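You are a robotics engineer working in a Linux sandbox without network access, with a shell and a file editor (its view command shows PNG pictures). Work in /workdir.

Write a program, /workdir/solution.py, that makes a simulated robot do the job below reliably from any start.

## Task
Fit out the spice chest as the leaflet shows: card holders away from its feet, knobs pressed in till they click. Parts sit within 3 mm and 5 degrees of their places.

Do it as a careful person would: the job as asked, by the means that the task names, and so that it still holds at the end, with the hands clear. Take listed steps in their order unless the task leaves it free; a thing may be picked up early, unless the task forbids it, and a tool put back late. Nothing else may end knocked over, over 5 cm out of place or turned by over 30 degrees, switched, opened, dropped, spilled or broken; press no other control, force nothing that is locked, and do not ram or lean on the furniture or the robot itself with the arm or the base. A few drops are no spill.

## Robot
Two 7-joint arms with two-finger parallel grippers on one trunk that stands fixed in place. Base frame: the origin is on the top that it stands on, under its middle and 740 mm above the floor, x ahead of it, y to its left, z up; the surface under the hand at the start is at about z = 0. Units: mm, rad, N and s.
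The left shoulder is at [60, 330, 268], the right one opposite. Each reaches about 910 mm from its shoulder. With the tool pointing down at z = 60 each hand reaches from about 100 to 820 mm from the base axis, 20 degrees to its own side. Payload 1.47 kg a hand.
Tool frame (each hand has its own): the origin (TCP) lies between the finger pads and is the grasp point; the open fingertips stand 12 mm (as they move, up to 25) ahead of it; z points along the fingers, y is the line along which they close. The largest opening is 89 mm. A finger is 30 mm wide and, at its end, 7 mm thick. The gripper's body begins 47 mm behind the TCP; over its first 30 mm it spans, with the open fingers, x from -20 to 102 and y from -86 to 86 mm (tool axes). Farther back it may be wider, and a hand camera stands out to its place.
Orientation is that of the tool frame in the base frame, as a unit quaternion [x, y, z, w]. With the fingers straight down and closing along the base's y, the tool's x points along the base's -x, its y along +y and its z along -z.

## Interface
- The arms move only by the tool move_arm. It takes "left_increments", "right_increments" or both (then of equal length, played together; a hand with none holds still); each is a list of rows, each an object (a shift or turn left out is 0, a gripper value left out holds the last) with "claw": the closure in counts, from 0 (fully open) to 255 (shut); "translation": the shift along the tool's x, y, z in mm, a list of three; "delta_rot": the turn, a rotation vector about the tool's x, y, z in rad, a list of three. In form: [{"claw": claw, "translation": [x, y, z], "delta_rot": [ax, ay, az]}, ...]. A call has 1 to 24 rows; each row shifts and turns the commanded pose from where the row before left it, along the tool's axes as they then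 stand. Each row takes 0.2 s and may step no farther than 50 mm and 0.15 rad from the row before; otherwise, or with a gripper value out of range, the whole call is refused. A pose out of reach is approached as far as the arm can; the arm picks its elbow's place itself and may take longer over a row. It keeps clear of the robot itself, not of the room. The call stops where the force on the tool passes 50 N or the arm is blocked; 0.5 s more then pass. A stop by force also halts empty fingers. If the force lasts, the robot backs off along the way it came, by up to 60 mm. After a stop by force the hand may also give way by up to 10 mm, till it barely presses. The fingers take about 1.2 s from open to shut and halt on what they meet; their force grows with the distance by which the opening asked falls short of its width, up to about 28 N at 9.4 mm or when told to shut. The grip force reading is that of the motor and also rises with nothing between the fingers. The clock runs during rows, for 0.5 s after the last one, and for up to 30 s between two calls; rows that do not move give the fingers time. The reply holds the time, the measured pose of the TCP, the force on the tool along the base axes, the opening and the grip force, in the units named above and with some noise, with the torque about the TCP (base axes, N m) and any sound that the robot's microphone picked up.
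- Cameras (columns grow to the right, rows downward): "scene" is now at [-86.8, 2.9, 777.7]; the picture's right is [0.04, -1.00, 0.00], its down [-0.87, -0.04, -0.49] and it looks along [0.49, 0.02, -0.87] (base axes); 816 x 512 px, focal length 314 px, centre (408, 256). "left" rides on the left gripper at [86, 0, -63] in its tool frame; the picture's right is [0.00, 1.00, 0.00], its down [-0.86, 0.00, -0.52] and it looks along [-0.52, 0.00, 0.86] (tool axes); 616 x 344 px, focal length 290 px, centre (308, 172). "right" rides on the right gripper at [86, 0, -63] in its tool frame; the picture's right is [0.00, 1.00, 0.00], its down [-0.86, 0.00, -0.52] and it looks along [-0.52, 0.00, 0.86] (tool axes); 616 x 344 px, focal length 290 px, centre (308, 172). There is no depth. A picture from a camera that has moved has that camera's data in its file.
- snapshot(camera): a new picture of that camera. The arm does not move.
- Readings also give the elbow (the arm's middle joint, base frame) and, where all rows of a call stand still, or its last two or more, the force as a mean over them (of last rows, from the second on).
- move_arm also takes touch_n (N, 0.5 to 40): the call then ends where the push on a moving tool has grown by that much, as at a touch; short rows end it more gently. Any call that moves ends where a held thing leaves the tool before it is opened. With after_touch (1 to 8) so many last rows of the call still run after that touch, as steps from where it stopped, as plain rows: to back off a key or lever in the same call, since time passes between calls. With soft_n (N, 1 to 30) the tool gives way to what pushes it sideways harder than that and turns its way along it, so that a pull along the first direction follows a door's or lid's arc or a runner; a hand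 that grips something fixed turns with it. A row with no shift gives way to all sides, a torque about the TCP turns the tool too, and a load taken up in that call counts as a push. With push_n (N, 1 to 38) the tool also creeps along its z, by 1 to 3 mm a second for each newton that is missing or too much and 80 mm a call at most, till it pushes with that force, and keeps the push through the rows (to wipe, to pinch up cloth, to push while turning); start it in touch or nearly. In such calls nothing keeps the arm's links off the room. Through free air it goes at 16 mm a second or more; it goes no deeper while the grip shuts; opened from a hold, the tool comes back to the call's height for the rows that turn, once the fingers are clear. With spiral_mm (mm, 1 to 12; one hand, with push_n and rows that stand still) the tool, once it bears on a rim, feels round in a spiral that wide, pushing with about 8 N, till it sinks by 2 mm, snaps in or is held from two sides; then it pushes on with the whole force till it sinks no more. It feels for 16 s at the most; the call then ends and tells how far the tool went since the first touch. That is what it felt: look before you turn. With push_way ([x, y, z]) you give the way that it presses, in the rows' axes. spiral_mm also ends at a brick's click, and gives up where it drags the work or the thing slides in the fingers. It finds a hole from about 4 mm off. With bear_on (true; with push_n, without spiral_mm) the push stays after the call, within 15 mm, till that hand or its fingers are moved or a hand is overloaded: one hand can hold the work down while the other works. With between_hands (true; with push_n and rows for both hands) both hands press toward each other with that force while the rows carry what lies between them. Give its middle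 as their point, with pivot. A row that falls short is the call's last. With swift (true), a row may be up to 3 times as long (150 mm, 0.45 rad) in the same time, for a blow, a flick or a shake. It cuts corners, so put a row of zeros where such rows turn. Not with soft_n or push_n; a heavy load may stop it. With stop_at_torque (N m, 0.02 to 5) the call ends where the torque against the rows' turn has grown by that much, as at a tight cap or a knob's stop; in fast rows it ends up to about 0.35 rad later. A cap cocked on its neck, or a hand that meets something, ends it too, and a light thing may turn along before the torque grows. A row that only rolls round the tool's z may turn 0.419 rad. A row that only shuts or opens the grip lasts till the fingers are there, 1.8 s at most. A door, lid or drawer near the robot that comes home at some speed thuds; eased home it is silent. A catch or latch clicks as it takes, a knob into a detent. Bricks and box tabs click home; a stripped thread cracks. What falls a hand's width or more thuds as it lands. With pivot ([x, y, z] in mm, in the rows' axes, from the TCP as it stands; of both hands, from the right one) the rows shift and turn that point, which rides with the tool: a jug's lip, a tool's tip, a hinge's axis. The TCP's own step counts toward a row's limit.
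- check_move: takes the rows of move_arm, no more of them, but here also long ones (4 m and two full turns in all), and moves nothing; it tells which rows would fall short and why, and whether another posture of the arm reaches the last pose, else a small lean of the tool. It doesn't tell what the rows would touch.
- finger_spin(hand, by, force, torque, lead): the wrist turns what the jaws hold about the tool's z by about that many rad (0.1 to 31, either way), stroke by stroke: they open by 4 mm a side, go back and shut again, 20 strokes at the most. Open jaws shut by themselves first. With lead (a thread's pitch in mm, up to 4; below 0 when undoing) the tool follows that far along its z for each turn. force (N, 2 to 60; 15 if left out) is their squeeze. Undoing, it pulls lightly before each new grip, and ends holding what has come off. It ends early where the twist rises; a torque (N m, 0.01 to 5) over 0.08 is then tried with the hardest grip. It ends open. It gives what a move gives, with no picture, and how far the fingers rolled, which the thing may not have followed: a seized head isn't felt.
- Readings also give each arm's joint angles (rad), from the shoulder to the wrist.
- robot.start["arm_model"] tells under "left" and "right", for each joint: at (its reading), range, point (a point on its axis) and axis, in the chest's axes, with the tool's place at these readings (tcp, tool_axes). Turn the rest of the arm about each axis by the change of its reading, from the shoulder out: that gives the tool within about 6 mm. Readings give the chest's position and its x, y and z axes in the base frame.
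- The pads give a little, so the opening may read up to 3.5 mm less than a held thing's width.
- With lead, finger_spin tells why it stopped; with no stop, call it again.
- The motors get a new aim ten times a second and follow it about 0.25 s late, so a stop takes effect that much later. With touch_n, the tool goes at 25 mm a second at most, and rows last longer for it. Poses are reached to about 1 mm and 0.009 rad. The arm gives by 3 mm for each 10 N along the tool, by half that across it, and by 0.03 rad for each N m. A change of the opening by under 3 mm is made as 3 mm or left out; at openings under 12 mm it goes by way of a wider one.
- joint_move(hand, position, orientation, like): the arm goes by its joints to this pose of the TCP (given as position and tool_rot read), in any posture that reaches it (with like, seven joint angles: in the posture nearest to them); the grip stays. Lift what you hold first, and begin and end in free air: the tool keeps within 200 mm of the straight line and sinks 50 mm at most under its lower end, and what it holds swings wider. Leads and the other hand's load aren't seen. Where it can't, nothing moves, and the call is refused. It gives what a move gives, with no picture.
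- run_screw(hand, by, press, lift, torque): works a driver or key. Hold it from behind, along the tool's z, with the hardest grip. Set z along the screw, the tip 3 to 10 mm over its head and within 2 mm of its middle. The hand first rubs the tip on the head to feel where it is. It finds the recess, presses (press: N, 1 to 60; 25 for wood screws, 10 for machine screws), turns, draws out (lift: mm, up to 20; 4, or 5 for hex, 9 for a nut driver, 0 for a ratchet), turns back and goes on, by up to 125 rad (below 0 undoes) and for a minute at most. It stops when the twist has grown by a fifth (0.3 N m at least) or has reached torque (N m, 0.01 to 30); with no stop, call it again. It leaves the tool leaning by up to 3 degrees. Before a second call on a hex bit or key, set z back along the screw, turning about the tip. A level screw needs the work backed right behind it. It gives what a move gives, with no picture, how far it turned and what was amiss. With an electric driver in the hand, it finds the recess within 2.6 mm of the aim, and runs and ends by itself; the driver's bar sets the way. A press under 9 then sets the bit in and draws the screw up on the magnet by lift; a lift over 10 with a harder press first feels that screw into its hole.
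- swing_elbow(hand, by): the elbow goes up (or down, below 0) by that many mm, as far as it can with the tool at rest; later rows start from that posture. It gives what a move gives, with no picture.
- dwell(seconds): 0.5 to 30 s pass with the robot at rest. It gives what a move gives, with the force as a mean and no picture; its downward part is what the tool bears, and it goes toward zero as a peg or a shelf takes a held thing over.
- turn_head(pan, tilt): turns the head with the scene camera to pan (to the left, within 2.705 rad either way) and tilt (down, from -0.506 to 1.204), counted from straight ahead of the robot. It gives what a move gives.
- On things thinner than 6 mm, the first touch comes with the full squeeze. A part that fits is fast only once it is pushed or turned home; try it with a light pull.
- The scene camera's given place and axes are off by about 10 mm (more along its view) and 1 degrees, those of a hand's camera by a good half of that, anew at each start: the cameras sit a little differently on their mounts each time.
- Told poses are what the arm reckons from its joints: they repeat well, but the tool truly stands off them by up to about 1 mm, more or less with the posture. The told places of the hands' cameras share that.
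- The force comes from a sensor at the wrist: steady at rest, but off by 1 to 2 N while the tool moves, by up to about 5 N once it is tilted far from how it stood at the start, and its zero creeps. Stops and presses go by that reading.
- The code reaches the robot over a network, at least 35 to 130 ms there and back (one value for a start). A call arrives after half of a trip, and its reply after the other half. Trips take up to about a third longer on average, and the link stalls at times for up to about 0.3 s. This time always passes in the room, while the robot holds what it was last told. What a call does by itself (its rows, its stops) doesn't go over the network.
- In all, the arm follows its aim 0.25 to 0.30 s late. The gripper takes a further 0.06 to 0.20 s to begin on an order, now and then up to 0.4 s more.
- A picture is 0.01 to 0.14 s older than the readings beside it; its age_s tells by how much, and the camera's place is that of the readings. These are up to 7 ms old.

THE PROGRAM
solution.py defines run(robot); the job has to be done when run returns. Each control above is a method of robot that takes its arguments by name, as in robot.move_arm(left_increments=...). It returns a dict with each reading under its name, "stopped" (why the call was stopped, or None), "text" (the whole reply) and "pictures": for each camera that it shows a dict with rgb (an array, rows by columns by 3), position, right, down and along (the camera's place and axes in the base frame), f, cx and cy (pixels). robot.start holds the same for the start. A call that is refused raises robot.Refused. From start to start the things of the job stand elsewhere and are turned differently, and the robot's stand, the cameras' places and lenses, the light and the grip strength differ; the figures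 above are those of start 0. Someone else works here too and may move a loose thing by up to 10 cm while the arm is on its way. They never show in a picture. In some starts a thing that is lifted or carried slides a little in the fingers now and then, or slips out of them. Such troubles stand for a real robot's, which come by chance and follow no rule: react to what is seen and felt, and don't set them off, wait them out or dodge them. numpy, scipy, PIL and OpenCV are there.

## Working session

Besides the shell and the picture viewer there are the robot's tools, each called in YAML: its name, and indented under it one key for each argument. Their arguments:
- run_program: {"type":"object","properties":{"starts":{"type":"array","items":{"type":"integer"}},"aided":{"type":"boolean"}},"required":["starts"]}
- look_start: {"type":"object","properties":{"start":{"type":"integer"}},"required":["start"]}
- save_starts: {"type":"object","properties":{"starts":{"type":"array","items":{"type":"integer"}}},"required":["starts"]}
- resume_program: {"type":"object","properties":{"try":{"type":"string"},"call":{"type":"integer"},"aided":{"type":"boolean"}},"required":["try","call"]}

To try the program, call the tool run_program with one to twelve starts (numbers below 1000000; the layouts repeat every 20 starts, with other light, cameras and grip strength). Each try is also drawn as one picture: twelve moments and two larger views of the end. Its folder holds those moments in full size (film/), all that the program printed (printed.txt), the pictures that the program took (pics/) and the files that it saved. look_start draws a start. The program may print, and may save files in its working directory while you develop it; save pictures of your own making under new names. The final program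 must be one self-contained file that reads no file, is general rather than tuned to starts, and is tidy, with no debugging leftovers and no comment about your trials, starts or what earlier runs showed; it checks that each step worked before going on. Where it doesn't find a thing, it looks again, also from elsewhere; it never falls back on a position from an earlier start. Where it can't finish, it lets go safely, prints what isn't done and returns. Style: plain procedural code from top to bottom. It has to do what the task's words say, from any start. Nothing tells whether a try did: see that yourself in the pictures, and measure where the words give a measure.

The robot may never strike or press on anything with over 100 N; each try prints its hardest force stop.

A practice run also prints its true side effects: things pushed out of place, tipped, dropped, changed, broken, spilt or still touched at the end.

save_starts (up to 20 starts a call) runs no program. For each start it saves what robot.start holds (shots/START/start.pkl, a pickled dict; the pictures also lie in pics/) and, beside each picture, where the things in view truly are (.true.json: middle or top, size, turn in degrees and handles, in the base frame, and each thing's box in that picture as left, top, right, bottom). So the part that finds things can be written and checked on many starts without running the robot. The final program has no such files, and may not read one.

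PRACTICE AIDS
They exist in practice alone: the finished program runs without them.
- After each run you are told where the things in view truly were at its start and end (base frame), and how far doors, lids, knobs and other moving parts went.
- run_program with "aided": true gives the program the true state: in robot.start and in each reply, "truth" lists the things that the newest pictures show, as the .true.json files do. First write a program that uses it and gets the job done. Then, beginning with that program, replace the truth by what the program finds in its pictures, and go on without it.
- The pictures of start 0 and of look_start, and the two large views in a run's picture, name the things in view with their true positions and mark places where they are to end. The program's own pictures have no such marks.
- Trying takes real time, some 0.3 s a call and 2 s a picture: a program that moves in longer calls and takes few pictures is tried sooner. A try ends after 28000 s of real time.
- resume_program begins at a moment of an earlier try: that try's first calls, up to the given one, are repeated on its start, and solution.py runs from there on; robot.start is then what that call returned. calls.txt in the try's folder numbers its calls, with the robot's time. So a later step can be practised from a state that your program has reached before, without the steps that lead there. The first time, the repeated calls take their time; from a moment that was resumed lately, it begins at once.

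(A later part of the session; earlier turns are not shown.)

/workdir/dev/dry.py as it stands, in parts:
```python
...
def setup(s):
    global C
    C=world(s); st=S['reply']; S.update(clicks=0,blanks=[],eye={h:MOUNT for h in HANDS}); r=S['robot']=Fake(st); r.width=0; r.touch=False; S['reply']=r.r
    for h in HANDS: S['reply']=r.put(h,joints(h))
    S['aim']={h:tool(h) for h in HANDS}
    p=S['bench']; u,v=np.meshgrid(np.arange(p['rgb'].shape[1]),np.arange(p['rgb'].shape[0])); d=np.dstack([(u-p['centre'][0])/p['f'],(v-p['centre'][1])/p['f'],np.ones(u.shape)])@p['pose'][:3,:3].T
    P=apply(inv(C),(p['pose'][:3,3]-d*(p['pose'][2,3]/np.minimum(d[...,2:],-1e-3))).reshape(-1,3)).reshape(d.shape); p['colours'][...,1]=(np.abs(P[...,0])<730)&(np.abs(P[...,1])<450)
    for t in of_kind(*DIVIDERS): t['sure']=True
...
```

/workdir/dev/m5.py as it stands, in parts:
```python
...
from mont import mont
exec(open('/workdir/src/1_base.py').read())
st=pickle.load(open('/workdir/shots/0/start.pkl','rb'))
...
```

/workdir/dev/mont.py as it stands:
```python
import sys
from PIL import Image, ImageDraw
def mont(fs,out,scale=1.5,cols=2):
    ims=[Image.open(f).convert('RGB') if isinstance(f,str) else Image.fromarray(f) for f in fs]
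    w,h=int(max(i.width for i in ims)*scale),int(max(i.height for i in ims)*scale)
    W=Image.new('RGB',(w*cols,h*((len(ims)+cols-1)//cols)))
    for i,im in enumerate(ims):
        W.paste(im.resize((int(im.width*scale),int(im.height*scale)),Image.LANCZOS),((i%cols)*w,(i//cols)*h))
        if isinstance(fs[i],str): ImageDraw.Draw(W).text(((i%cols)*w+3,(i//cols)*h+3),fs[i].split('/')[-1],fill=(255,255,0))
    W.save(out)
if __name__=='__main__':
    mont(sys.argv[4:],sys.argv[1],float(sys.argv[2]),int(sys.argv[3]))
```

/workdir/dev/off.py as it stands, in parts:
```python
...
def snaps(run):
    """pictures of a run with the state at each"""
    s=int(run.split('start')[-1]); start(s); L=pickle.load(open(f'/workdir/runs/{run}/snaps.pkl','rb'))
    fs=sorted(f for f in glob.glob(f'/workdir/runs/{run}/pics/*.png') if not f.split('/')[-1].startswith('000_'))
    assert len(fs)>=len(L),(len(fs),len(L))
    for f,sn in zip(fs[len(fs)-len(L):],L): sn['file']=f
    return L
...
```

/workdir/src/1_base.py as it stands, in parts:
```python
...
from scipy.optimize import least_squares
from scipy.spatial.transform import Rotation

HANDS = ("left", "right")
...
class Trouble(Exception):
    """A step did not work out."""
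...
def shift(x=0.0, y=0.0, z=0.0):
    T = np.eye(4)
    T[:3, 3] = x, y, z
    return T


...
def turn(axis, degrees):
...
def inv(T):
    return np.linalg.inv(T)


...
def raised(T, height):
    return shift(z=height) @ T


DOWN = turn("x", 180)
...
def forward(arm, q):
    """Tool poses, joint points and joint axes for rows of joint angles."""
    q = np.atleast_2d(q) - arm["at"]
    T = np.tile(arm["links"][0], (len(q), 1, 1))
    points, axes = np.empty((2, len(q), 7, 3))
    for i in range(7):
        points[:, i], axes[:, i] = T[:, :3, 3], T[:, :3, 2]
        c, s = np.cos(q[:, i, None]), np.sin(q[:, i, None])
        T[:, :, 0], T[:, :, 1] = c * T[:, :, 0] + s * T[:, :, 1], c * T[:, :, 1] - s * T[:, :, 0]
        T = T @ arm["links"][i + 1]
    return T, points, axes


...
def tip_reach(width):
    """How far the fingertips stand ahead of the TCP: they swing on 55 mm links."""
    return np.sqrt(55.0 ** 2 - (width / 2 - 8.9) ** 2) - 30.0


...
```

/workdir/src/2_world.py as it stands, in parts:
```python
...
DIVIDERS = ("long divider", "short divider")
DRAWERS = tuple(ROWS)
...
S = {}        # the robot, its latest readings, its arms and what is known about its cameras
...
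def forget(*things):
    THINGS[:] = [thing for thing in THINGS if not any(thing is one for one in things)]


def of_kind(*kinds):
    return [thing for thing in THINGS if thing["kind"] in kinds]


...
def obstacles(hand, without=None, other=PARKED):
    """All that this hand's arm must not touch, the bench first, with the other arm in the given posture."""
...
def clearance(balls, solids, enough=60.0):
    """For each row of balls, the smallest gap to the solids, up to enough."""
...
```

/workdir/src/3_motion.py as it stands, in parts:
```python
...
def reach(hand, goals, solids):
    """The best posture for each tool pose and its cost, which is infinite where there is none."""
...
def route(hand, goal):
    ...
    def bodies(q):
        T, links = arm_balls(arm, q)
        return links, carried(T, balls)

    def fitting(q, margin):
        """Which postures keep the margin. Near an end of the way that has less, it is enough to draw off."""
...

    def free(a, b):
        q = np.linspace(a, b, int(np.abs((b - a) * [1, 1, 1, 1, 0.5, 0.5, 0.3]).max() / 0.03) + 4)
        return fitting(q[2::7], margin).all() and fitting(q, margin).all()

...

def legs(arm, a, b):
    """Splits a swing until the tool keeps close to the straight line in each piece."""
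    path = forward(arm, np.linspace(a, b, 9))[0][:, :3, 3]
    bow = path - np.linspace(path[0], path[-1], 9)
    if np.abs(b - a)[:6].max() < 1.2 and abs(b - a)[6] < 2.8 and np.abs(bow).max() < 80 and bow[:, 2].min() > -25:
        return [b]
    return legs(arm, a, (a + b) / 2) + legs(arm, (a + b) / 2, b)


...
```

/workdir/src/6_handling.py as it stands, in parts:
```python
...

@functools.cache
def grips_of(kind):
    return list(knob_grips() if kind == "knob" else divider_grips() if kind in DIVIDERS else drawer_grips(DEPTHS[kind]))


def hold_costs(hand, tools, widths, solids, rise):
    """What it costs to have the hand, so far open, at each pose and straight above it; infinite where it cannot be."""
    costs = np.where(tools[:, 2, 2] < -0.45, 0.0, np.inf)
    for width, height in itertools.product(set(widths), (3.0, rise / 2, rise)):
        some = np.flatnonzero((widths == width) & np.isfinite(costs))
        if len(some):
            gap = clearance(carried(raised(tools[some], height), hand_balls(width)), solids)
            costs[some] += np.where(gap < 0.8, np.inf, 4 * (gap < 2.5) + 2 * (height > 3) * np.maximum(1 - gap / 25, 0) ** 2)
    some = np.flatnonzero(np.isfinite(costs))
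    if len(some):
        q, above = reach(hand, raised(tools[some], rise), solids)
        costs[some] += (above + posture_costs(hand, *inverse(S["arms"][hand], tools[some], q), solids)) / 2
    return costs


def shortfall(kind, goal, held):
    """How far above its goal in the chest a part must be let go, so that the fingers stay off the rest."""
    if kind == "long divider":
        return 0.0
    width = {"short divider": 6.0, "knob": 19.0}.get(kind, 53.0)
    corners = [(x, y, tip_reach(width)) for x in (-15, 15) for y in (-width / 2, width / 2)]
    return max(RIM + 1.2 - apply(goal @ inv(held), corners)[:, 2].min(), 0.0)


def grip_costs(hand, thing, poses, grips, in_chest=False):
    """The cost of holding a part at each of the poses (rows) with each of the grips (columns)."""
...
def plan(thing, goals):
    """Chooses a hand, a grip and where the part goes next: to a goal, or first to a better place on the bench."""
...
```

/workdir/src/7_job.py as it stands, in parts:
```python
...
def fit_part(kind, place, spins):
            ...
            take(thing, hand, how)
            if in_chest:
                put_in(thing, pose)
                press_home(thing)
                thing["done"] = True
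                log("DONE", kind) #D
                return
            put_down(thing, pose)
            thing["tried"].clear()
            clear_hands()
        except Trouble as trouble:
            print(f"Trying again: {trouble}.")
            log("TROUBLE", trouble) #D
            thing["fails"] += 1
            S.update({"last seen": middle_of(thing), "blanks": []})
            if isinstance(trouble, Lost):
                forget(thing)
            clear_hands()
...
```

```bash
cd /workdir && python3 dev/dry.py -v 6 9 | grep "OOR\|GAP\|NOROUTE\|PLAN" | grep -B1 "OOR\|GAP\|NOROUTE" | awk 'NR<70' | cut -c1-190
```

```text
PLAN deep drawer left True 3.01 [289. 107.  74.] -> [215. 360.  80.] lean 15 width 53.00
  OOR [215.   360.   140.28] [ 0.35 -1.45 -0.56  3.06 -0.56  1.5   0.32] (np.float64(13.366113083707138), np.float64(1.6846797264437523))
  OOR [215.   360.   137.42] [ 0.38 -1.47 -0.6   3.06 -0.6   1.51  0.35] (np.float64(15.002827790155134), np.float64(1.908483875104423))
  OOR [215.   360.   134.56] [ 0.41 -1.49 -0.64  3.06 -0.63  1.53  0.38] (np.float64(16.198025004941265), np.float64(2.0855965672429018))
  OOR [215.  360.  131.7] [ 0.44 -1.52 -0.68  3.06 -0.68  1.55  0.41] (np.float64(16.958886474727933), np.float64(2.2171350497247593))
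  OOR [215.   360.   128.85] [ 0.47 -1.55 -0.72  3.06 -0.72  1.58  0.45] (np.float64(17.319627190014938), np.float64(2.3068990657639765))
  OOR [215.   360.   125.99] [ 0.51 -1.59 -0.76  3.06 -0.76  1.62  0.48] (np.float64(17.33986110282899), np.float64(2.361295993959343))
  OOR [215.   360.   123.13] [ 0.55 -1.63 -0.81  3.06 -0.81  1.65  0.52] (np.float64(17.096414010133564), np.float64(2.3886083563247285))
  OOR [215.   360.   120.28] [ 0.58 -1.67 -0.85  3.06 -0.85  1.69  0.55] (np.float64(16.671191677825778), np.float64(2.397831217037584))
  OOR [215.   360.   117.42] [ 0.62 -1.71 -0.89  3.06 -0.9   1.74  0.59] (np.float64(16.139468511438366), np.float64(2.397495964725609))
  OOR [215.   360.   114.56] [ 0.65 -1.76 -0.93  3.06 -0.94  1.79  0.62] (np.float64(15.562147755580863), np.float64(2.394844053997541))
  OOR [215.  360.  111.7] [ 0.68 -1.81 -0.97  3.06 -0.98  1.84  0.65] (np.float64(14.983078841834365), np.float64(2.3954888766990154))
  OOR [215.   360.   108.85] [ 0.71 -1.86 -1.    3.06 -1.01  1.89  0.68] (np.float64(14.430344847880272), np.float64(2.4034876139662944))
  OOR [215.   360.   105.99] [ 0.74 -1.92 -1.04  3.06 -1.05  1.94  0.7 ] (np.float64(13.919620153015115), np.float64(2.4216505341623114))
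  OOR [215.   360.   103.13] [ 0.73 -1.92 -1.06  3.06 -1.07  1.95  0.7 ] (np.float64(15.539491011574928), np.float64(2.6101743585114))
  OOR [215.   360.   100.28] [ 0.72 -1.92 -1.07  3.06 -1.08  1.94  0.69] (np.float64(17.881176440984945), np.float64(3.0078458643602604))
--
PLAN knob left True 1.64 [352.11 162.08   6.85] -> [211. 360.  80.] lean 45 width 19.00
  OOR [211.   360.   159.78] [-0.2  -1.34 -0.    3.06 -0.    1.4  -0.2 ] (np.float64(7.383249867707756), np.float64(0.8737783373578092))
  OOR [211.   360.   138.28] [-0.2  -1.35  0.    3.06 -0.    1.36 -0.2 ] (np.float64(38.385722517014514), np.float64(4.4641299652586754))
  OOR [211.   360.   136.82] [-0.2  -1.35  0.    3.06 -0.    1.35 -0.2 ] (np.float64(40.505652660462715), np.float64(4.7058249924673845))
  OOR [211.   360.   135.37] [-0.2  -1.35  0.    3.06 -0.    1.35 -0.2 ] (np.float64(42.62896556660086), np.float64(4.947516154486727))
  OOR [211.   360.   133.91] [-0.2  -1.36  0.    3.06  0.    1.35 -0.2 ] (np.float64(44.75577846253547), np.float64(5.18923455228645))
  OOR [211.   360.   132.46] [-0.2  -1.36  0.    3.06  0.    1.34 -0.2 ] (np.float64(46.886214856534444), np.float64(5.431012618475806))
  OOR [211. 360. 131.] [-0.2  -1.36  0.    3.06  0.    1.34 -0.2 ] (np.float64(49.02040491937821), np.float64(5.672884223806848))
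  OOR [211.   360.   129.55] [-0.2  -1.36  0.    3.06  0.    1.34 -0.2 ] (np.float64(51.15848586148227), np.float64(5.91488479028439))
  OOR [211.   360.   128.09] [-0.2  -1.36  0.    3.06  0.    1.34 -0.2 ] (np.float64(53.300602274373105), np.float64(6.157051408835356))
  OOR [211.   360.   126.64] [-0.2  -1.36  0.    3.06  0.    1.33 -0.2 ] (np.float64(55.44690637415532), np.float64(6.3994229567803425))
  OOR [211.   360.   125.18] [-0.2  -1.37  0.    3.06  0.    1.33 -0.2 ] (np.float64(57.59755802400828), np.float64(6.64204020496993))
  OOR [211.   360.   123.73] [-0.2  -1.37  0.    3.06  0.    1.33 -0.2 ] (np.float64(59.75272429249371), np.float64(6.884945893705602))
  OOR [211.   360.   122.28] [-0.2  -1.37  0.    3.06  0.    1.33 -0.2 ] (np.float64(61.91257806240747), np.float64(7.128184734893029))
--
PLAN knob right True 3.88 [ 90.33 -99.19   6.85] -> [403.29 161.94  80.  ] lean 53 width 19.00
  NOROUTE right [ 0.  -0.8  0.   1.5  0.   2.1  0. ] [ 2.36 -0.48 -0.    2.91 -0.79  1.37  2.52] [ 201.97 -330.03  614.59] [  63.98 -106.77  144.74]
--
PLAN knob right True 4.51 [ 90.33 -99.19   6.85] -> [360.86 119.52  80.  ] lean 38 width 19.00
  NOROUTE right [ 2.12 -0.73  0.02  2.98 -0.67  1.2   2.21] [ 1.25  0.54 -0.    1.58 -0.59  1.39 -0.88] [  68.21 -105.53  143.45] [347.9  132.47 151.26]
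  NOROUTE right [ 2.12 -0.72  0.02  2.98 -0.68  1.19  2.22] [ 0.  -0.8  0.   1.5  0.   2.1  0. ] [  68.21 -105.53  141.45] [ 201.97 -330.03  614.59]
```

```bash
cd /workdir && python3 - <<'EOF'
s=open('src/3_motion.py').read()
a=s.index('    def free(a, b):'); b=s.index('def legs(')
s=s[:a]+'''    @functools.cache
    def free(a, b):
        q = np.linspace(nodes[a], nodes[b], int(np.abs((nodes[b] - nodes[a]) * sway).max() / 0.03) + 4)
        return fitting(q[2::7], margin).all() and fitting(q, margin).all()

    ends, sway = bodies(np.array([start, goal])), np.array([1, 1, 1, 1, 0.5, 0.5, 0.3])
    rooms = [clearance(end, solids, 23) - 3 for end in ends]
    chance = np.random.default_rng(0)
    for margin, count in ((30, 0), (30, 150), (12, 400)):
        vias = (start + (goal - start) * chance.uniform(-0.3, 1.3, (count, 1)).clip(0, 1)
                + chance.normal(0, sway, (count, 7)) * chance.choice([0.12, 0.3, 0.6], (count, 1)))
        vias = vias[((vias > arm["range"][:, 0] + 0.12) & (vias < arm["range"][:, 1] - 0.12)).all(1) & (vias[:, 3] > 0.7)]
        vias = vias[(forward(arm, vias)[0][:, 2, 2] < -0.2) & fitting(vias, margin + 5)]
        nodes = np.vstack([start, goal, vias])
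        lengths = np.linalg.norm(nodes[:, None] - nodes, axis=2) + 0.5
        free.cache_clear()
        for _ in range(2 * count + 1):
            after, way = dijkstra(lengths, indices=1, return_predecessors=True)[1], [0]
            while after[way[-1]] >= 0:
                way.append(after[way[-1]])
            blocked = next((step for step in zip(way, way[1:]) if not free(*step)), None)
            if not blocked:
                break
            lengths[blocked] = lengths[blocked[::-1]] = np.inf
        if not blocked and way[-1] == 1:
            return nodes[way]
    raise Trouble("no free way for the arm")


'''+s[b:]
open('src/3_motion.py','w').write(s)
s=open('src/1_base.py').read()
s=s.replace("from scipy.spatial.transform","from scipy.sparse.csgraph import dijkstra\nfrom scipy.spatial.transform")
s=s.replace('''    q = np.atleast_2d(q) - arm["at"]''','''    q = np.reshape(q, (-1, 7)) - arm["at"]''')
open('src/1_base.py','w').write(s)
s=open('src/7_job.py').read()
s=s.replace('''            thing["tried"].clear()
''','''            thing.update(tried=[], fails=0, score=1.0)
''')
open('src/7_job.py','w').write(s)
EOF
cat > dev/r5.py <<'EOF'
src=open('/workdir/dev/dry.py').read().split("if __name__=='__main__':\n  for s in [int")[0]; exec(src)
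NOTES=[];PL=[];STAT=collections.Counter(); setup(6)
forget(*of_kind(*DIVIDERS,*DRAWERS))
th=min(of_kind('knob'),key=lambda t:np.linalg.norm(t['pose'][:2,3]-[352,162]))
goals=[C@shift(-60,-27,80)@turn('z',a) for a in range(0,360,30)]
hand,how,pose,inc=plan(th,goals); print(hand,pose[:3,3],S['plan cost'])
T=raised(pose@how['pose'],shortfall('knob',pose,inv(how['pose']))); print(T)
for h in (50,43,30,15,0): print(h,reach(hand,raised(T,h)[None],obstacles(hand)))
EOF
python3 dev/r5.py;  python3 dev/dry.py 9 5 0
```

```text
left [211. 360.  80.] 1.6389243279943324
[[  0.86  -0.    -0.52 228.31]
 [ -0.    -1.    -0.   360.  ]
 [ -0.52   0.    -0.86 110.35]
 [  0.     0.     0.     1.  ]]
50 (array([[-0.1 , -0.48, -0.  ,  2.69, -0.05,  1.47, -0.08]]), array([0.22]))
43 (array([[-0.1 , -0.47, -0.  ,  2.7 , -0.05,  1.45, -0.08]]), array([0.24]))
30 (array([[-0.1 , -0.45, -0.  ,  2.73, -0.05,  1.4 , -0.08]]), array([0.37]))
15 (array([[-0.1 , -0.41, -0.  ,  2.75, -0.05,  1.34, -0.08]]), array([0.51]))
0 (array([[-0.11, -0.37, -0.  ,  2.77, -0.06,  1.28, -0.07]]), array([0.69]))
Trying again: no free way for the arm.
9 -135 52s 557 calls {'rt': 25, 2: 96, 3: 22, 4: 3} lL0 sL0 sL0 dR1 dR0 dR4 sR5 sL4 sL*5 sR0 kL1 kR*13 kR1 kR4 kR1 kL*7 kR1 kL*7 kL1 kR5 {'knob shown 0.00': 2, 'NO ROUTE': 1, 'TROUBLE no free way for the arm': 1}
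5 -135 35s 531 calls {'rt': 9, 2: 92, 3: 24, 4: 1} lL0 sL0 sL0 dR3 dL1 dR0 sL1 sR*6 sL0 sR1 kR5 kR2 kR*5 kR1 kR*8 kL1 kR*8 kL1 kR2 {}
0 -135 34s 515 calls {'rt': 5, 2: 99, 3: 14} lL0 sL0 sL0 dL2 dR1 dR1 sL0 sL0 sR0 kR*5 kR1 kR*5 kR1 kL1 kR*8 kR1 kL1 kR*5 kR1 {'knob shown 0.00': 2}
```

```bash
cd /workdir && cat > dev/r5.py <<'EOF'
src=open('/workdir/dev/dry.py').read().split("if __name__=='__main__':\n  for s in [int")[0]; exec(src)
NOTES=[];PL=[];STAT=collections.Counter(); setup(6)
forget(*of_kind(*DIVIDERS,*DRAWERS))
for x in (-60,0,60):
  for y in (-27,33):
    above=shift(*(C@shift(x,y,80))[:3,3])@shift(z=tip_reach(0)+22)
    tools = np.array([above @ turn("z", yaw) @ DOWN for yaw in range(0, 360, 30)])
    for hand in HANDS:
        q,c=reach(hand,raised(tools,55),obstacles(hand)); h=hold_costs(hand,tools,np.zeros(12),obstacles(hand),55)
        print(above[:3,3],hand,c.min(),h.min(),q[c.argmin()])
EOF
python3 dev/r5.py; python3 - <<'EOF'
exec(open('/workdir/dev/off.py').read())
L=snaps('022_start6')
for sn in L:
    if abs(sn['reply']['clock']-1167)<2 or abs(sn['reply']['clock']-546)<2: print(sn['cam'],sn['reply']['left_joint angles'],sn['reply']['left_position'],sn['reply']['right_position'])
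EOF
```

```text
[211.   360.   126.28] left 3.5901240819467404 inf [-0.2  -1.32  0.    3.01 -0.    1.45  1.37]
[211.   360.   126.28] right inf inf [0. 0. 0. 0. 0. 0. 0.]
[271.   360.   126.28] left 2.2031642501744795 2.311221256859293 [ 1.19 -1.71 -0.85  2.78 -0.93  1.93  2.47]
[271.   360.   126.28] right inf inf [0. 0. 0. 0. 0. 0. 0.]
[211.   300.   126.28] left 3.590126404993482 inf [ 0.2  -1.32  0.    3.01 -0.    1.45  1.77]
[211.   300.   126.28] right 0.22222222222222227 0.22619983076151018 [ 1.34  0.67 -0.    1.23  0.    1.24  1.34]
[271.   300.   126.28] left 2.2032936480359915 2.3113671942345313 [ 1.47 -1.71 -0.85  2.78 -0.93  1.93  2.23]
[271.   300.   126.28] right 0.22222222222222227 0.22222222222222227 [ 1.25  0.75 -0.    1.1   0.    1.29  1.25]
[211.   240.   126.28] left 3.162542324676032 inf [ 0.54 -1.18  0.    2.97 -0.    1.35  1.58]
[211.   240.   126.28] right 0.22222222222222227 0.22222222222222227 [ 1.31  0.44 -0.    1.59  0.    1.11  1.31]
[271.   240.   126.28] left 1.6659435549405572 1.7118994701048937 [ 1.75 -1.65 -0.89  2.74 -0.96  1.89  2.47]
[271.   240.   126.28] right 0.22222222222222227 0.22222222222222227 [ 1.22  0.51 -0.    1.49  0.    1.14  1.22]
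left [0.319, -1.428, -0.469, 3.046, -0.463, 1.513, 0.274] [213.6, 359.3, 158.9] [201.8, -329.6, 614.0]
left [-0.187, -1.326, -0.002, 3.011, -0.005, 1.459, -0.185] [210.4, 359.4, 181.3] [201.8, -329.9, 614.4]
```

```bash
cd /workdir && wc -l src/*.py && cat src/1_base.py src/2_world.py
```

```text
  207 src/1_base.py
  157 src/2_world.py
  204 src/3_motion.py
  297 src/4_vision.py
  361 src/5_finding.py
  351 src/6_handling.py
   83 src/7_job.py
 1660 total
"""Fits out the spice chest: long divider, short dividers, deep drawers, shallow drawers, knobs.

Poses are 4 x 4 matrices in mm. Every part is measured by fitting its model to pictures: where it
lies, again in the fingers, and once more in its place.
"""
import contextlib
import functools
import itertools

import cv2
import numpy as np
from scipy.optimize import least_squares
from scipy.sparse.csgraph import dijkstra
from scipy.spatial.transform import Rotation

HANDS = ("left", "right")
OTHER = {"left": "right", "right": "left"}
PARKED = np.array([0.0, -0.8, 0.0, 1.5, 0.0, 2.1, 0.0])
OPEN = 88.7
UP = np.array([0.0, 0.0, 1.0])


class Trouble(Exception):
    """A step did not work out."""


class Lost(Trouble):
    """The held part has left the fingers."""


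# ---------------------------------------------------------------- poses

def shift(x=0.0, y=0.0, z=0.0):
    T = np.eye(4)
    T[:3, 3] = x, y, z
    return T


def twist(step):
    """The pose for three shifts and a rotation vector."""
    T = shift(*step[:3])
    T[:3, :3] = Rotation.from_rotvec(step[3:]).as_matrix()
    return T


def turn(axis, degrees):
    T = np.eye(4)
    i, j = {"x": (1, 2), "y": (2, 0), "z": (0, 1)}[axis]
    T[i, i] = T[j, j] = np.cos(np.radians(degrees))
    T[j, i] = np.sin(np.radians(degrees))
    T[i, j] = -T[j, i]
    return T


def inv(T):
    return np.linalg.inv(T)


def apply(T, points):
    return np.asarray(points, float) @ np.swapaxes(T[..., :3, :3], -1, -2) + (
        T[:3, 3] if T.ndim == 2 else T[..., None, :3, 3])


def unit(v):
    v = np.asarray(v, float)
    return v / np.maximum(np.linalg.norm(v, axis=-1, keepdims=True), 1e-9)


def rotation_vector(T):
    return Rotation.from_matrix(T[..., :3, :3]).as_rotvec()


def heading(T):
    return np.degrees(np.arctan2(T[1, 0], T[0, 0]))


def apart(A, B):
    """The distance in mm and the angle in degrees between two poses."""
    return np.linalg.norm(A[:3, 3] - B[:3, 3]), np.degrees(np.linalg.norm(rotation_vector(inv(A) @ B)))


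def frame_of(origin, axes):
    T = shift(*origin)
    T[:3, :3] = Rotation.from_matrix(np.transpose(axes)).as_matrix()
    return T


def frame_along(origin, z):
    """A pose at origin whose z axis is z."""
    x = unit(np.cross(np.eye(3)[np.argmin(np.abs(z))], z))
    return frame_of(origin, [x, np.cross(unit(z), x), unit(z)])


def raised(T, height):
    return shift(z=height) @ T


DOWN = turn("x", 180)


# ---------------------------------------------------------------- the arms

def arm_chain(model, trunk):
    """The fixed transforms between an arm's joints, from the robot's own description."""
    frames = [trunk @ frame_along(p, a) for p, a in zip(model["point"], model["axis"])]
    frames.append(trunk @ frame_of(model["tcp"], model["tool_axes"]))
    links = [frames[0]] + [inv(a) @ b for a, b in zip(frames, frames[1:])]
    return {"links": links, "at": np.array(model["at"]), "range": np.array(model["range"]),
            "side": np.sign(frames[0][2, 2]), "shoulder": frames[1][:3, 3]}


def forward(arm, q):
    """Tool poses, joint points and joint axes for rows of joint angles."""
    q = np.reshape(q, (-1, 7)) - arm["at"]
    T = np.tile(arm["links"][0], (len(q), 1, 1))
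    points, axes = np.empty((2, len(q), 7, 3))
    for i in range(7):
        points[:, i], axes[:, i] = T[:, :3, 3], T[:, :3, 2]
        c, s = np.cos(q[:, i, None]), np.sin(q[:, i, None])
        T[:, :, 0], T[:, :, 1] = c * T[:, :, 0] + s * T[:, :, 1], c * T[:, :, 1] - s * T[:, :, 0]
        T = T @ arm["links"][i + 1]
    return T, points, axes


def inverse(arm, goals, seeds, swivel=1.0, steps=30):
    """Joint angles near the seeds that reach the goals, and which of them do so clear of the limits."""
    q = np.array(seeds, float)
    low, high = arm["range"][:, 0] + 0.1, arm["range"][:, 1] - 0.1
    low[3] = 0.62
    ease = np.array([1, 1, swivel, 1, 1, 1, 1.0])
    todo = np.arange(len(q))
    for _ in range(steps):
        T, points, axes = forward(arm, q[todo])
        error = np.hstack([(goals[todo, :3, 3] - T[:, :3, 3]) / 300,
                           rotation_vector(goals[todo, :3, :3] @ T[:, :3, :3].transpose(0, 2, 1))])
        off = np.abs(error).max(1) > 5e-4
        todo = todo[off]
        if not len(todo):
            break
        J = np.concatenate([np.cross(axes[off], T[off, None, :3, 3] - points[off]) / 300, axes[off]], 2) * ease[:, None]
        step = ease * (J @ np.linalg.solve(J.transpose(0, 2, 1) @ J + 1e-3 * np.eye(6), error[off, :, None]))[..., 0]
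        q[todo] += step * np.minimum(1, 0.5 / np.abs(step[:, :6]).max(1, keepdims=True).clip(1e-9))
        q[:, :6] = np.clip(q[:, :6], low[:6], high[:6])
    good = np.ones(len(q), bool)
    good[todo] = False
    if swivel < 1:
        q[:, 6] = (q[:, 6] + np.pi) % (2 * np.pi) - np.pi
    return q, good & (q[:, 6] > low[6]) & (q[:, 6] < high[6])


def postures(arm, goals, swivel):
    """Elbow-up postures for the goals, with the upper arm rolled by about swivel."""
    wrist = goals[:, :3, 3] - 240 * goals[:, :3, 2] - arm["shoulder"]
    seeds = np.tile([0.0, 0.2, swivel, 1.8, 0.0, 1.3, 0.0], (len(goals), 1))
    seeds[:, 0] = arm["side"] * np.arctan2(wrist[:, 1], wrist[:, 0]) - 0.8 * swivel
    T = forward(arm, seeds)[0]
    local = T[:, :3, :3].transpose(0, 2, 1) @ goals[:, :3, :3]
    seeds[:, 6] = arm["side"] * np.arctan2(local[:, 1, 0] - local[:, 0, 1], local[:, 0, 0] + local[:, 1, 1])
    return inverse(arm, goals, seeds, swivel=0.05)


# Balls that cover an arm: joint point, (axis, distance along it) twice, radius.
ARM_BALLS = [(1, 1, 0, 2, 0, 50), (1, 1, 40, 2, 0, 50), (1, 1, 78, 2, 0, 52), (1, 1, 78, 2, 50, 52),
             (1, 1, 78, 2, 100, 52), (1, 1, 40, 2, 105, 50), (1, 1, 0, 2, 120, 48), (1, 1, 0, 2, 170, 47),
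             (1, 1, 0, 2, 215, 47), (1, 1, 20, 2, 260, 50), (3, 3, 25, 2, 0, 47), (3, 3, -25, 2, 0, 45),
             (3, 3, -72, 2, 0, 45), (4, 3, -72, 4, -300, 45), (4, 3, -30, 4, -270, 47), (4, 3, 0, 4, -255, 45),
             (4, 3, 0, 4, -210, 44), (4, 3, 0, 4, -165, 44), (4, 5, -35, 4, -115, 40), (4, 5, -62, 4, -60, 38),
             (5, 5, -55, 6, 0, 42), (5, 5, -5, 6, 0, 46), (6, 5, 0, 6, -105, 48), (6, 5, 0, 6, -55, 46),
             (6, 5, 0, 6, -5, 44)]


def arm_balls(arm, q):
    """Tool poses and the balls (x, y, z, radius) round the arm's links."""
    T, points, axes = forward(arm, q)
    axes = axes * arm["side"]
    balls = np.empty((len(T), len(ARM_BALLS), 4))
    for k, (joint, a, along_a, b, along_b, radius) in enumerate(ARM_BALLS):
        balls[:, k, :3] = points[:, joint] + along_a * axes[:, a] + along_b * axes[:, b]
        balls[:, k, 3] = radius
    return T, balls


def tip_reach(width):
    """How far the fingertips stand ahead of the TCP: they swing on 55 mm links."""
    return np.sqrt(55.0 ** 2 - (width / 2 - 8.9) ** 2) - 30.0


def hand_balls(width):
    """The balls round the gripper at an opening, in tool axes."""
    tip, half = tip_reach(width), width / 2
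    balls = []
    for s in (-1, 1):
        balls += [(x, s * (half + 3.5), tip - z, 3.5) for x in (-12.5, -6, 0, 6, 12.5) for z in (3.5, 10)]
        balls += [(x, s * (half + 6.5), tip - z, 7) for x in (-10, 0, 10) for z in (19, 29, 39)]
        balls += [(x, s * (half + 10), tip - 50, 11) for x in (-8, 8)]
        balls += [(0, s * (half + 24), tip - 62, 13), (0, s * (half + 35), tip - 76, 14)]
        balls += [(x, s * y, -57, 13) for x in (-16, 16) for y in (14, 40)]
        balls += [(0, s * 22, z, 37) for z in (-85, -120)]
    balls += [(-46, 0, -95, 22), (-46, 0, -115, 22), (0, 0, -150, 42), (94, 0, -79, 22), (72, 0, -96, 12),
              (52, 0, -110, 12)]
    return np.array(balls, float)


def carried(T, balls):
    """Balls given in tool axes, at tool poses T."""
    radii = np.broadcast_to(balls[:, 3:], (len(T), len(balls), 1))
    return np.concatenate([apply(T, balls[:, :3]), radii], 2)


# ---------------------------------------------------------------- the things

RIM = 80.0
HEIGHT = 74.0
COLUMNS = (-60.0, 0.0, 60.0)
ROWS = {"deep drawer": -23.0, "shallow drawer": 37.0}
DEPTHS = {"deep drawer": 61.0, "shallow drawer": 45.0}
HOLE = -4.0   # where a drawer's knob goes, from the middle of its front toward the card holder
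DIVIDERS = ("long divider", "short divider")
DRAWERS = tuple(ROWS)
# The knob's outline from its tip to its crown: height above the shoulder it seats on, and radius.
KNOB = np.array([(-8, 0), (-8, 2.3), (-6.2, 3.8), (0, 3.8), (0, 7), (1.7, 7), (3.8, 5), (6.8, 5), (9.8, 9.5),
                 (18.3, 9.5), (21, 5.5), (22, 0)], float)
KNOB_HEAD = 14.0
RACK_SLOTS = (-65.0, 0.0, 65.0)
BLOCK_HOLES = [(x, y, 18.0) for x in (-42, 0, 42) for y in (-21, 21)]


def drawer_boxes(depth):
    y = depth / 2
    return [(-26.5, 26.5, -y, y, -10, 0, "red"), (-26.25, 26.25, 0.25 - y, y - 2.5, -HEIGHT, -10, "wood")]


def chest_boxes():
    boxes = [(-98, 98, -65, 71, 0, 6), (-98, 98, -65, -57.5, 0, RIM), (-98, 98, 63.5, 71, 0, RIM),
             (-98, -90.5, -65, 71, 0, RIM), (90.5, 98, -65, 71, 0, RIM)]
    for x0, x1 in ((-91, -33.5), (-26.5, 26.5), (33.5, 91)):
        boxes += [(x0, x1, -58, -54, 0, RIM), (x0, x1, 60, 64, 0, RIM)]
    for y0, y1 in ((-58, 7.5), (14.5, 64)):
        boxes += [(-91, -87, y0, y1, 0, RIM), (87, 91, y0, y1, 0, RIM)]
    boxes.append((-104, 104, 70.9, 79, 0, 83))
    return [box + ("dark",) for box in boxes]


# Each thing as boxes (x from, to, y from, to, z from, to, colour). The origin of a divider or a drawer is the
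# middle of its top. The chest's y runs away from its feet, a drawer's y toward its card holder.
SHAPES = {
    "chest": chest_boxes(),
    "long divider": [(-90, 90, -2.8, 2.8, -HEIGHT, -37, "wood")] + [
        (x0, x1, -2.8, 2.8, -38, 0, "wood") for x0, x1 in ((-90, -33.4), (-26.6, 26.6), (33.4, 90))],
    "short divider": [(-60, 60, -2.8, 2.8, -37, 0, "wood")] + [
        (x0, x1, -2.8, 2.8, -HEIGHT, -36, "wood") for x0, x1 in ((-60, 4.6), (11.4, 60))],
    "deep drawer": drawer_boxes(DEPTHS["deep drawer"]),
    "shallow drawer": drawer_boxes(DEPTHS["shallow drawer"]),
    "knob": [(-7.5, 7.5, -7.5, 7.5, 0, 21, "dark"), (-3, 3, -3, 3, -7, 0, "dark")],
    "rack": [(-99, 99, -85, 85, 0, 6, "wood")],
    "full rack": [(-99, 99, -85, 85, 0, 6, "wood")] + [(-60, 60, y - 3, y + 3, 5, RIM, "wood") for y in RACK_SLOTS],
    "block": [(-65, 65, -42, 42, 0, 18, "wood")],
    "leaflet": [(-210, 210, 0, 297, -3, 0, "white")],
    "back board": [(-730, 730, 0, 18, 0, 405, "wood")],
    "clutter": [(-55, 55, -55, 55, 0, 100, "other")],
}
BORES = {"block": [(*hole, 4.5) for hole in BLOCK_HOLES], **{kind: [(0, HOLE, 0, 4.1)] for kind in DRAWERS}}
# What else belongs to a thing: the chest's feet and cleats, the rack's posts, the leaflet's prop.
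BULK = {
    "chest": [(-83, -58, -79, -65, 0, 78), (58, 83, -79, -65, 0, 78),
              (-116, -98, -42, 42, 0, 22), (98, 116, -42, 42, 0, 22), (-42, 42, -83, -65, 0, 22), (-42, 42, 79, 97, 0, 22)],
    "rack": [(x - 12, x + 12, y + s - 5, y + s + 5, 0, 26) for x in (-43, 43) for y in RACK_SLOTS for s in (-9, 9)],
    "leaflet": [(-210, 210, 0, 297, -170, -3)],
    "back board": [(-2000, 2000, -12, 18, 0, 430)],
}

COUNTS = {"long divider": 1, "short divider": 2, "deep drawer": 3, "shallow drawer": 3, "knob": 6}
MIDDLE = {kind: (0, 0, KNOB_HEAD if kind == "knob" else -HEIGHT / 2) for kind in COUNTS}
# The ways in which a part may lie, the handiest first.
RESTS = {kind: [np.eye(4), turn("x", 90), turn("x", -90), turn("y", 90), turn("y", -90), turn("x", 180)] for kind in COUNTS}
RESTS["knob"] = [turn("y", 76), turn("y", 180)]

S = {}        # the robot, its latest readings, its arms and what is known about its cameras
THINGS = []   # each with its kind and pose; a held one also with its hand and its pose in that hand


def new_thing(kind, pose):
    THINGS.append({"kind": kind, "pose": pose, "hand": None, "score": 1.0, "sure": False, "fails": 0, "tried": [],
                   "done": False})
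    return THINGS[-1]


def forget(*things):
    THINGS[:] = [thing for thing in THINGS if not any(thing is one for one in things)]


def of_kind(*kinds):
    return [thing for thing in THINGS if thing["kind"] in kinds]


def loose(*kinds):
    return [thing for thing in of_kind(*kinds) if not thing["done"]]


def middle_of(thing):
    return apply(thing["pose"], MIDDLE[thing["kind"]])


def lowest(kind, pose):
    """The height of a part's lowest point."""
    if kind == "knob":
        return (pose[2, 3] + KNOB[:, 0] * pose[2, 2] - KNOB[:, 1] * np.hypot(*pose[2, :2])).min()
    return min(apply(pose, list(itertools.product(box[0:2], box[2:4], box[4:6])))[:, 2].min() for box in SHAPES[kind])


def resting(kind, tipped):
    """The pose of a part that lies so tipped on the bench, with its middle over the origin."""
    pose = tipped @ inv(shift(*MIDDLE[kind]))
    return raised(pose, -lowest(kind, pose))


def solid(pose, box, radius=0.0):
    """A box with rounded edges: the way into its axes, half its size, and the radius."""
    low, high = np.array(box[0:6:2], float), np.array(box[1:6:2], float)
    return inv(pose @ shift(*(low + high) / 2)), (high - low) / 2, radius


def solids_of(kind, pose):
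    return [solid(pose, box) for box in SHAPES[kind] + BULK.get(kind, [])]


def robot_balls(hand, q):
    """A few balls round an arm and its hand."""
    T, balls = arm_balls(S["arms"][hand], q)
    gripper = np.array([(0, -45, -15, 35), (0, 45, -15, 35), (0, 0, -85, 70), (0, 0, -150, 45), (90, 0, -80, 30.0)])
    return np.vstack([balls[0], carried(T, gripper)[0]])


def obstacles(hand, without=None, other=PARKED):
    """All that this hand's arm must not touch, the bench first, with the other arm in the given posture."""
    solids = [solid(np.eye(4), (-3000, 3000, -3000, 3000, -500, 0)), solid(np.eye(4), (-150, 25, -15, 15, 0, 800), 20)]
    solids += [solid(shift(*arm["shoulder"][:2]), (0, 0, 0, 0, 0, 110), 68) for arm in S["arms"].values()]
    for thing in THINGS:
        if thing is not without and thing["hand"] != hand:
            solids += solids_of(thing["kind"], thing["pose"])
    return solids + [solid(shift(*ball[:3]), (0,) * 6, ball[3] + 15) for ball in robot_balls(OTHER[hand], other)]


def clearance(balls, solids, enough=60.0):
    """For each row of balls, the smallest gap to the solids, up to enough."""
    gap = np.full(len(balls), float(enough))
    middle = balls[..., :3].mean(1)
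    extent = (np.linalg.norm(balls[..., :3] - middle[:, None], axis=2) + balls[..., 3]).max(1)
    for into, half, radius in solids:
        rough = np.linalg.norm(np.maximum(np.abs(apply(into, middle)) - half, 0), axis=1) - radius - extent
        near = np.flatnonzero(rough < gap)
        if len(near):
            outside = np.maximum(np.abs(apply(into, balls[near, :, :3])) - half, 0)
            gap[near] = np.minimum(gap[near], (np.linalg.norm(outside, axis=2) - radius - balls[near, :, 3]).min(1))
    return gap


def part_balls(kind, pose):
    """Small balls spread through a part."""
    balls = []
    for box in SHAPES[kind]:
        steps = [np.linspace(a + 2.9, b - 2.9, int((b - a) / 22) + 2) for a, b in zip(box[0:6:2], box[1:6:2])]
        balls += itertools.product(*steps, [2.9])
    return carried(pose[None], np.array(balls))[0]
```

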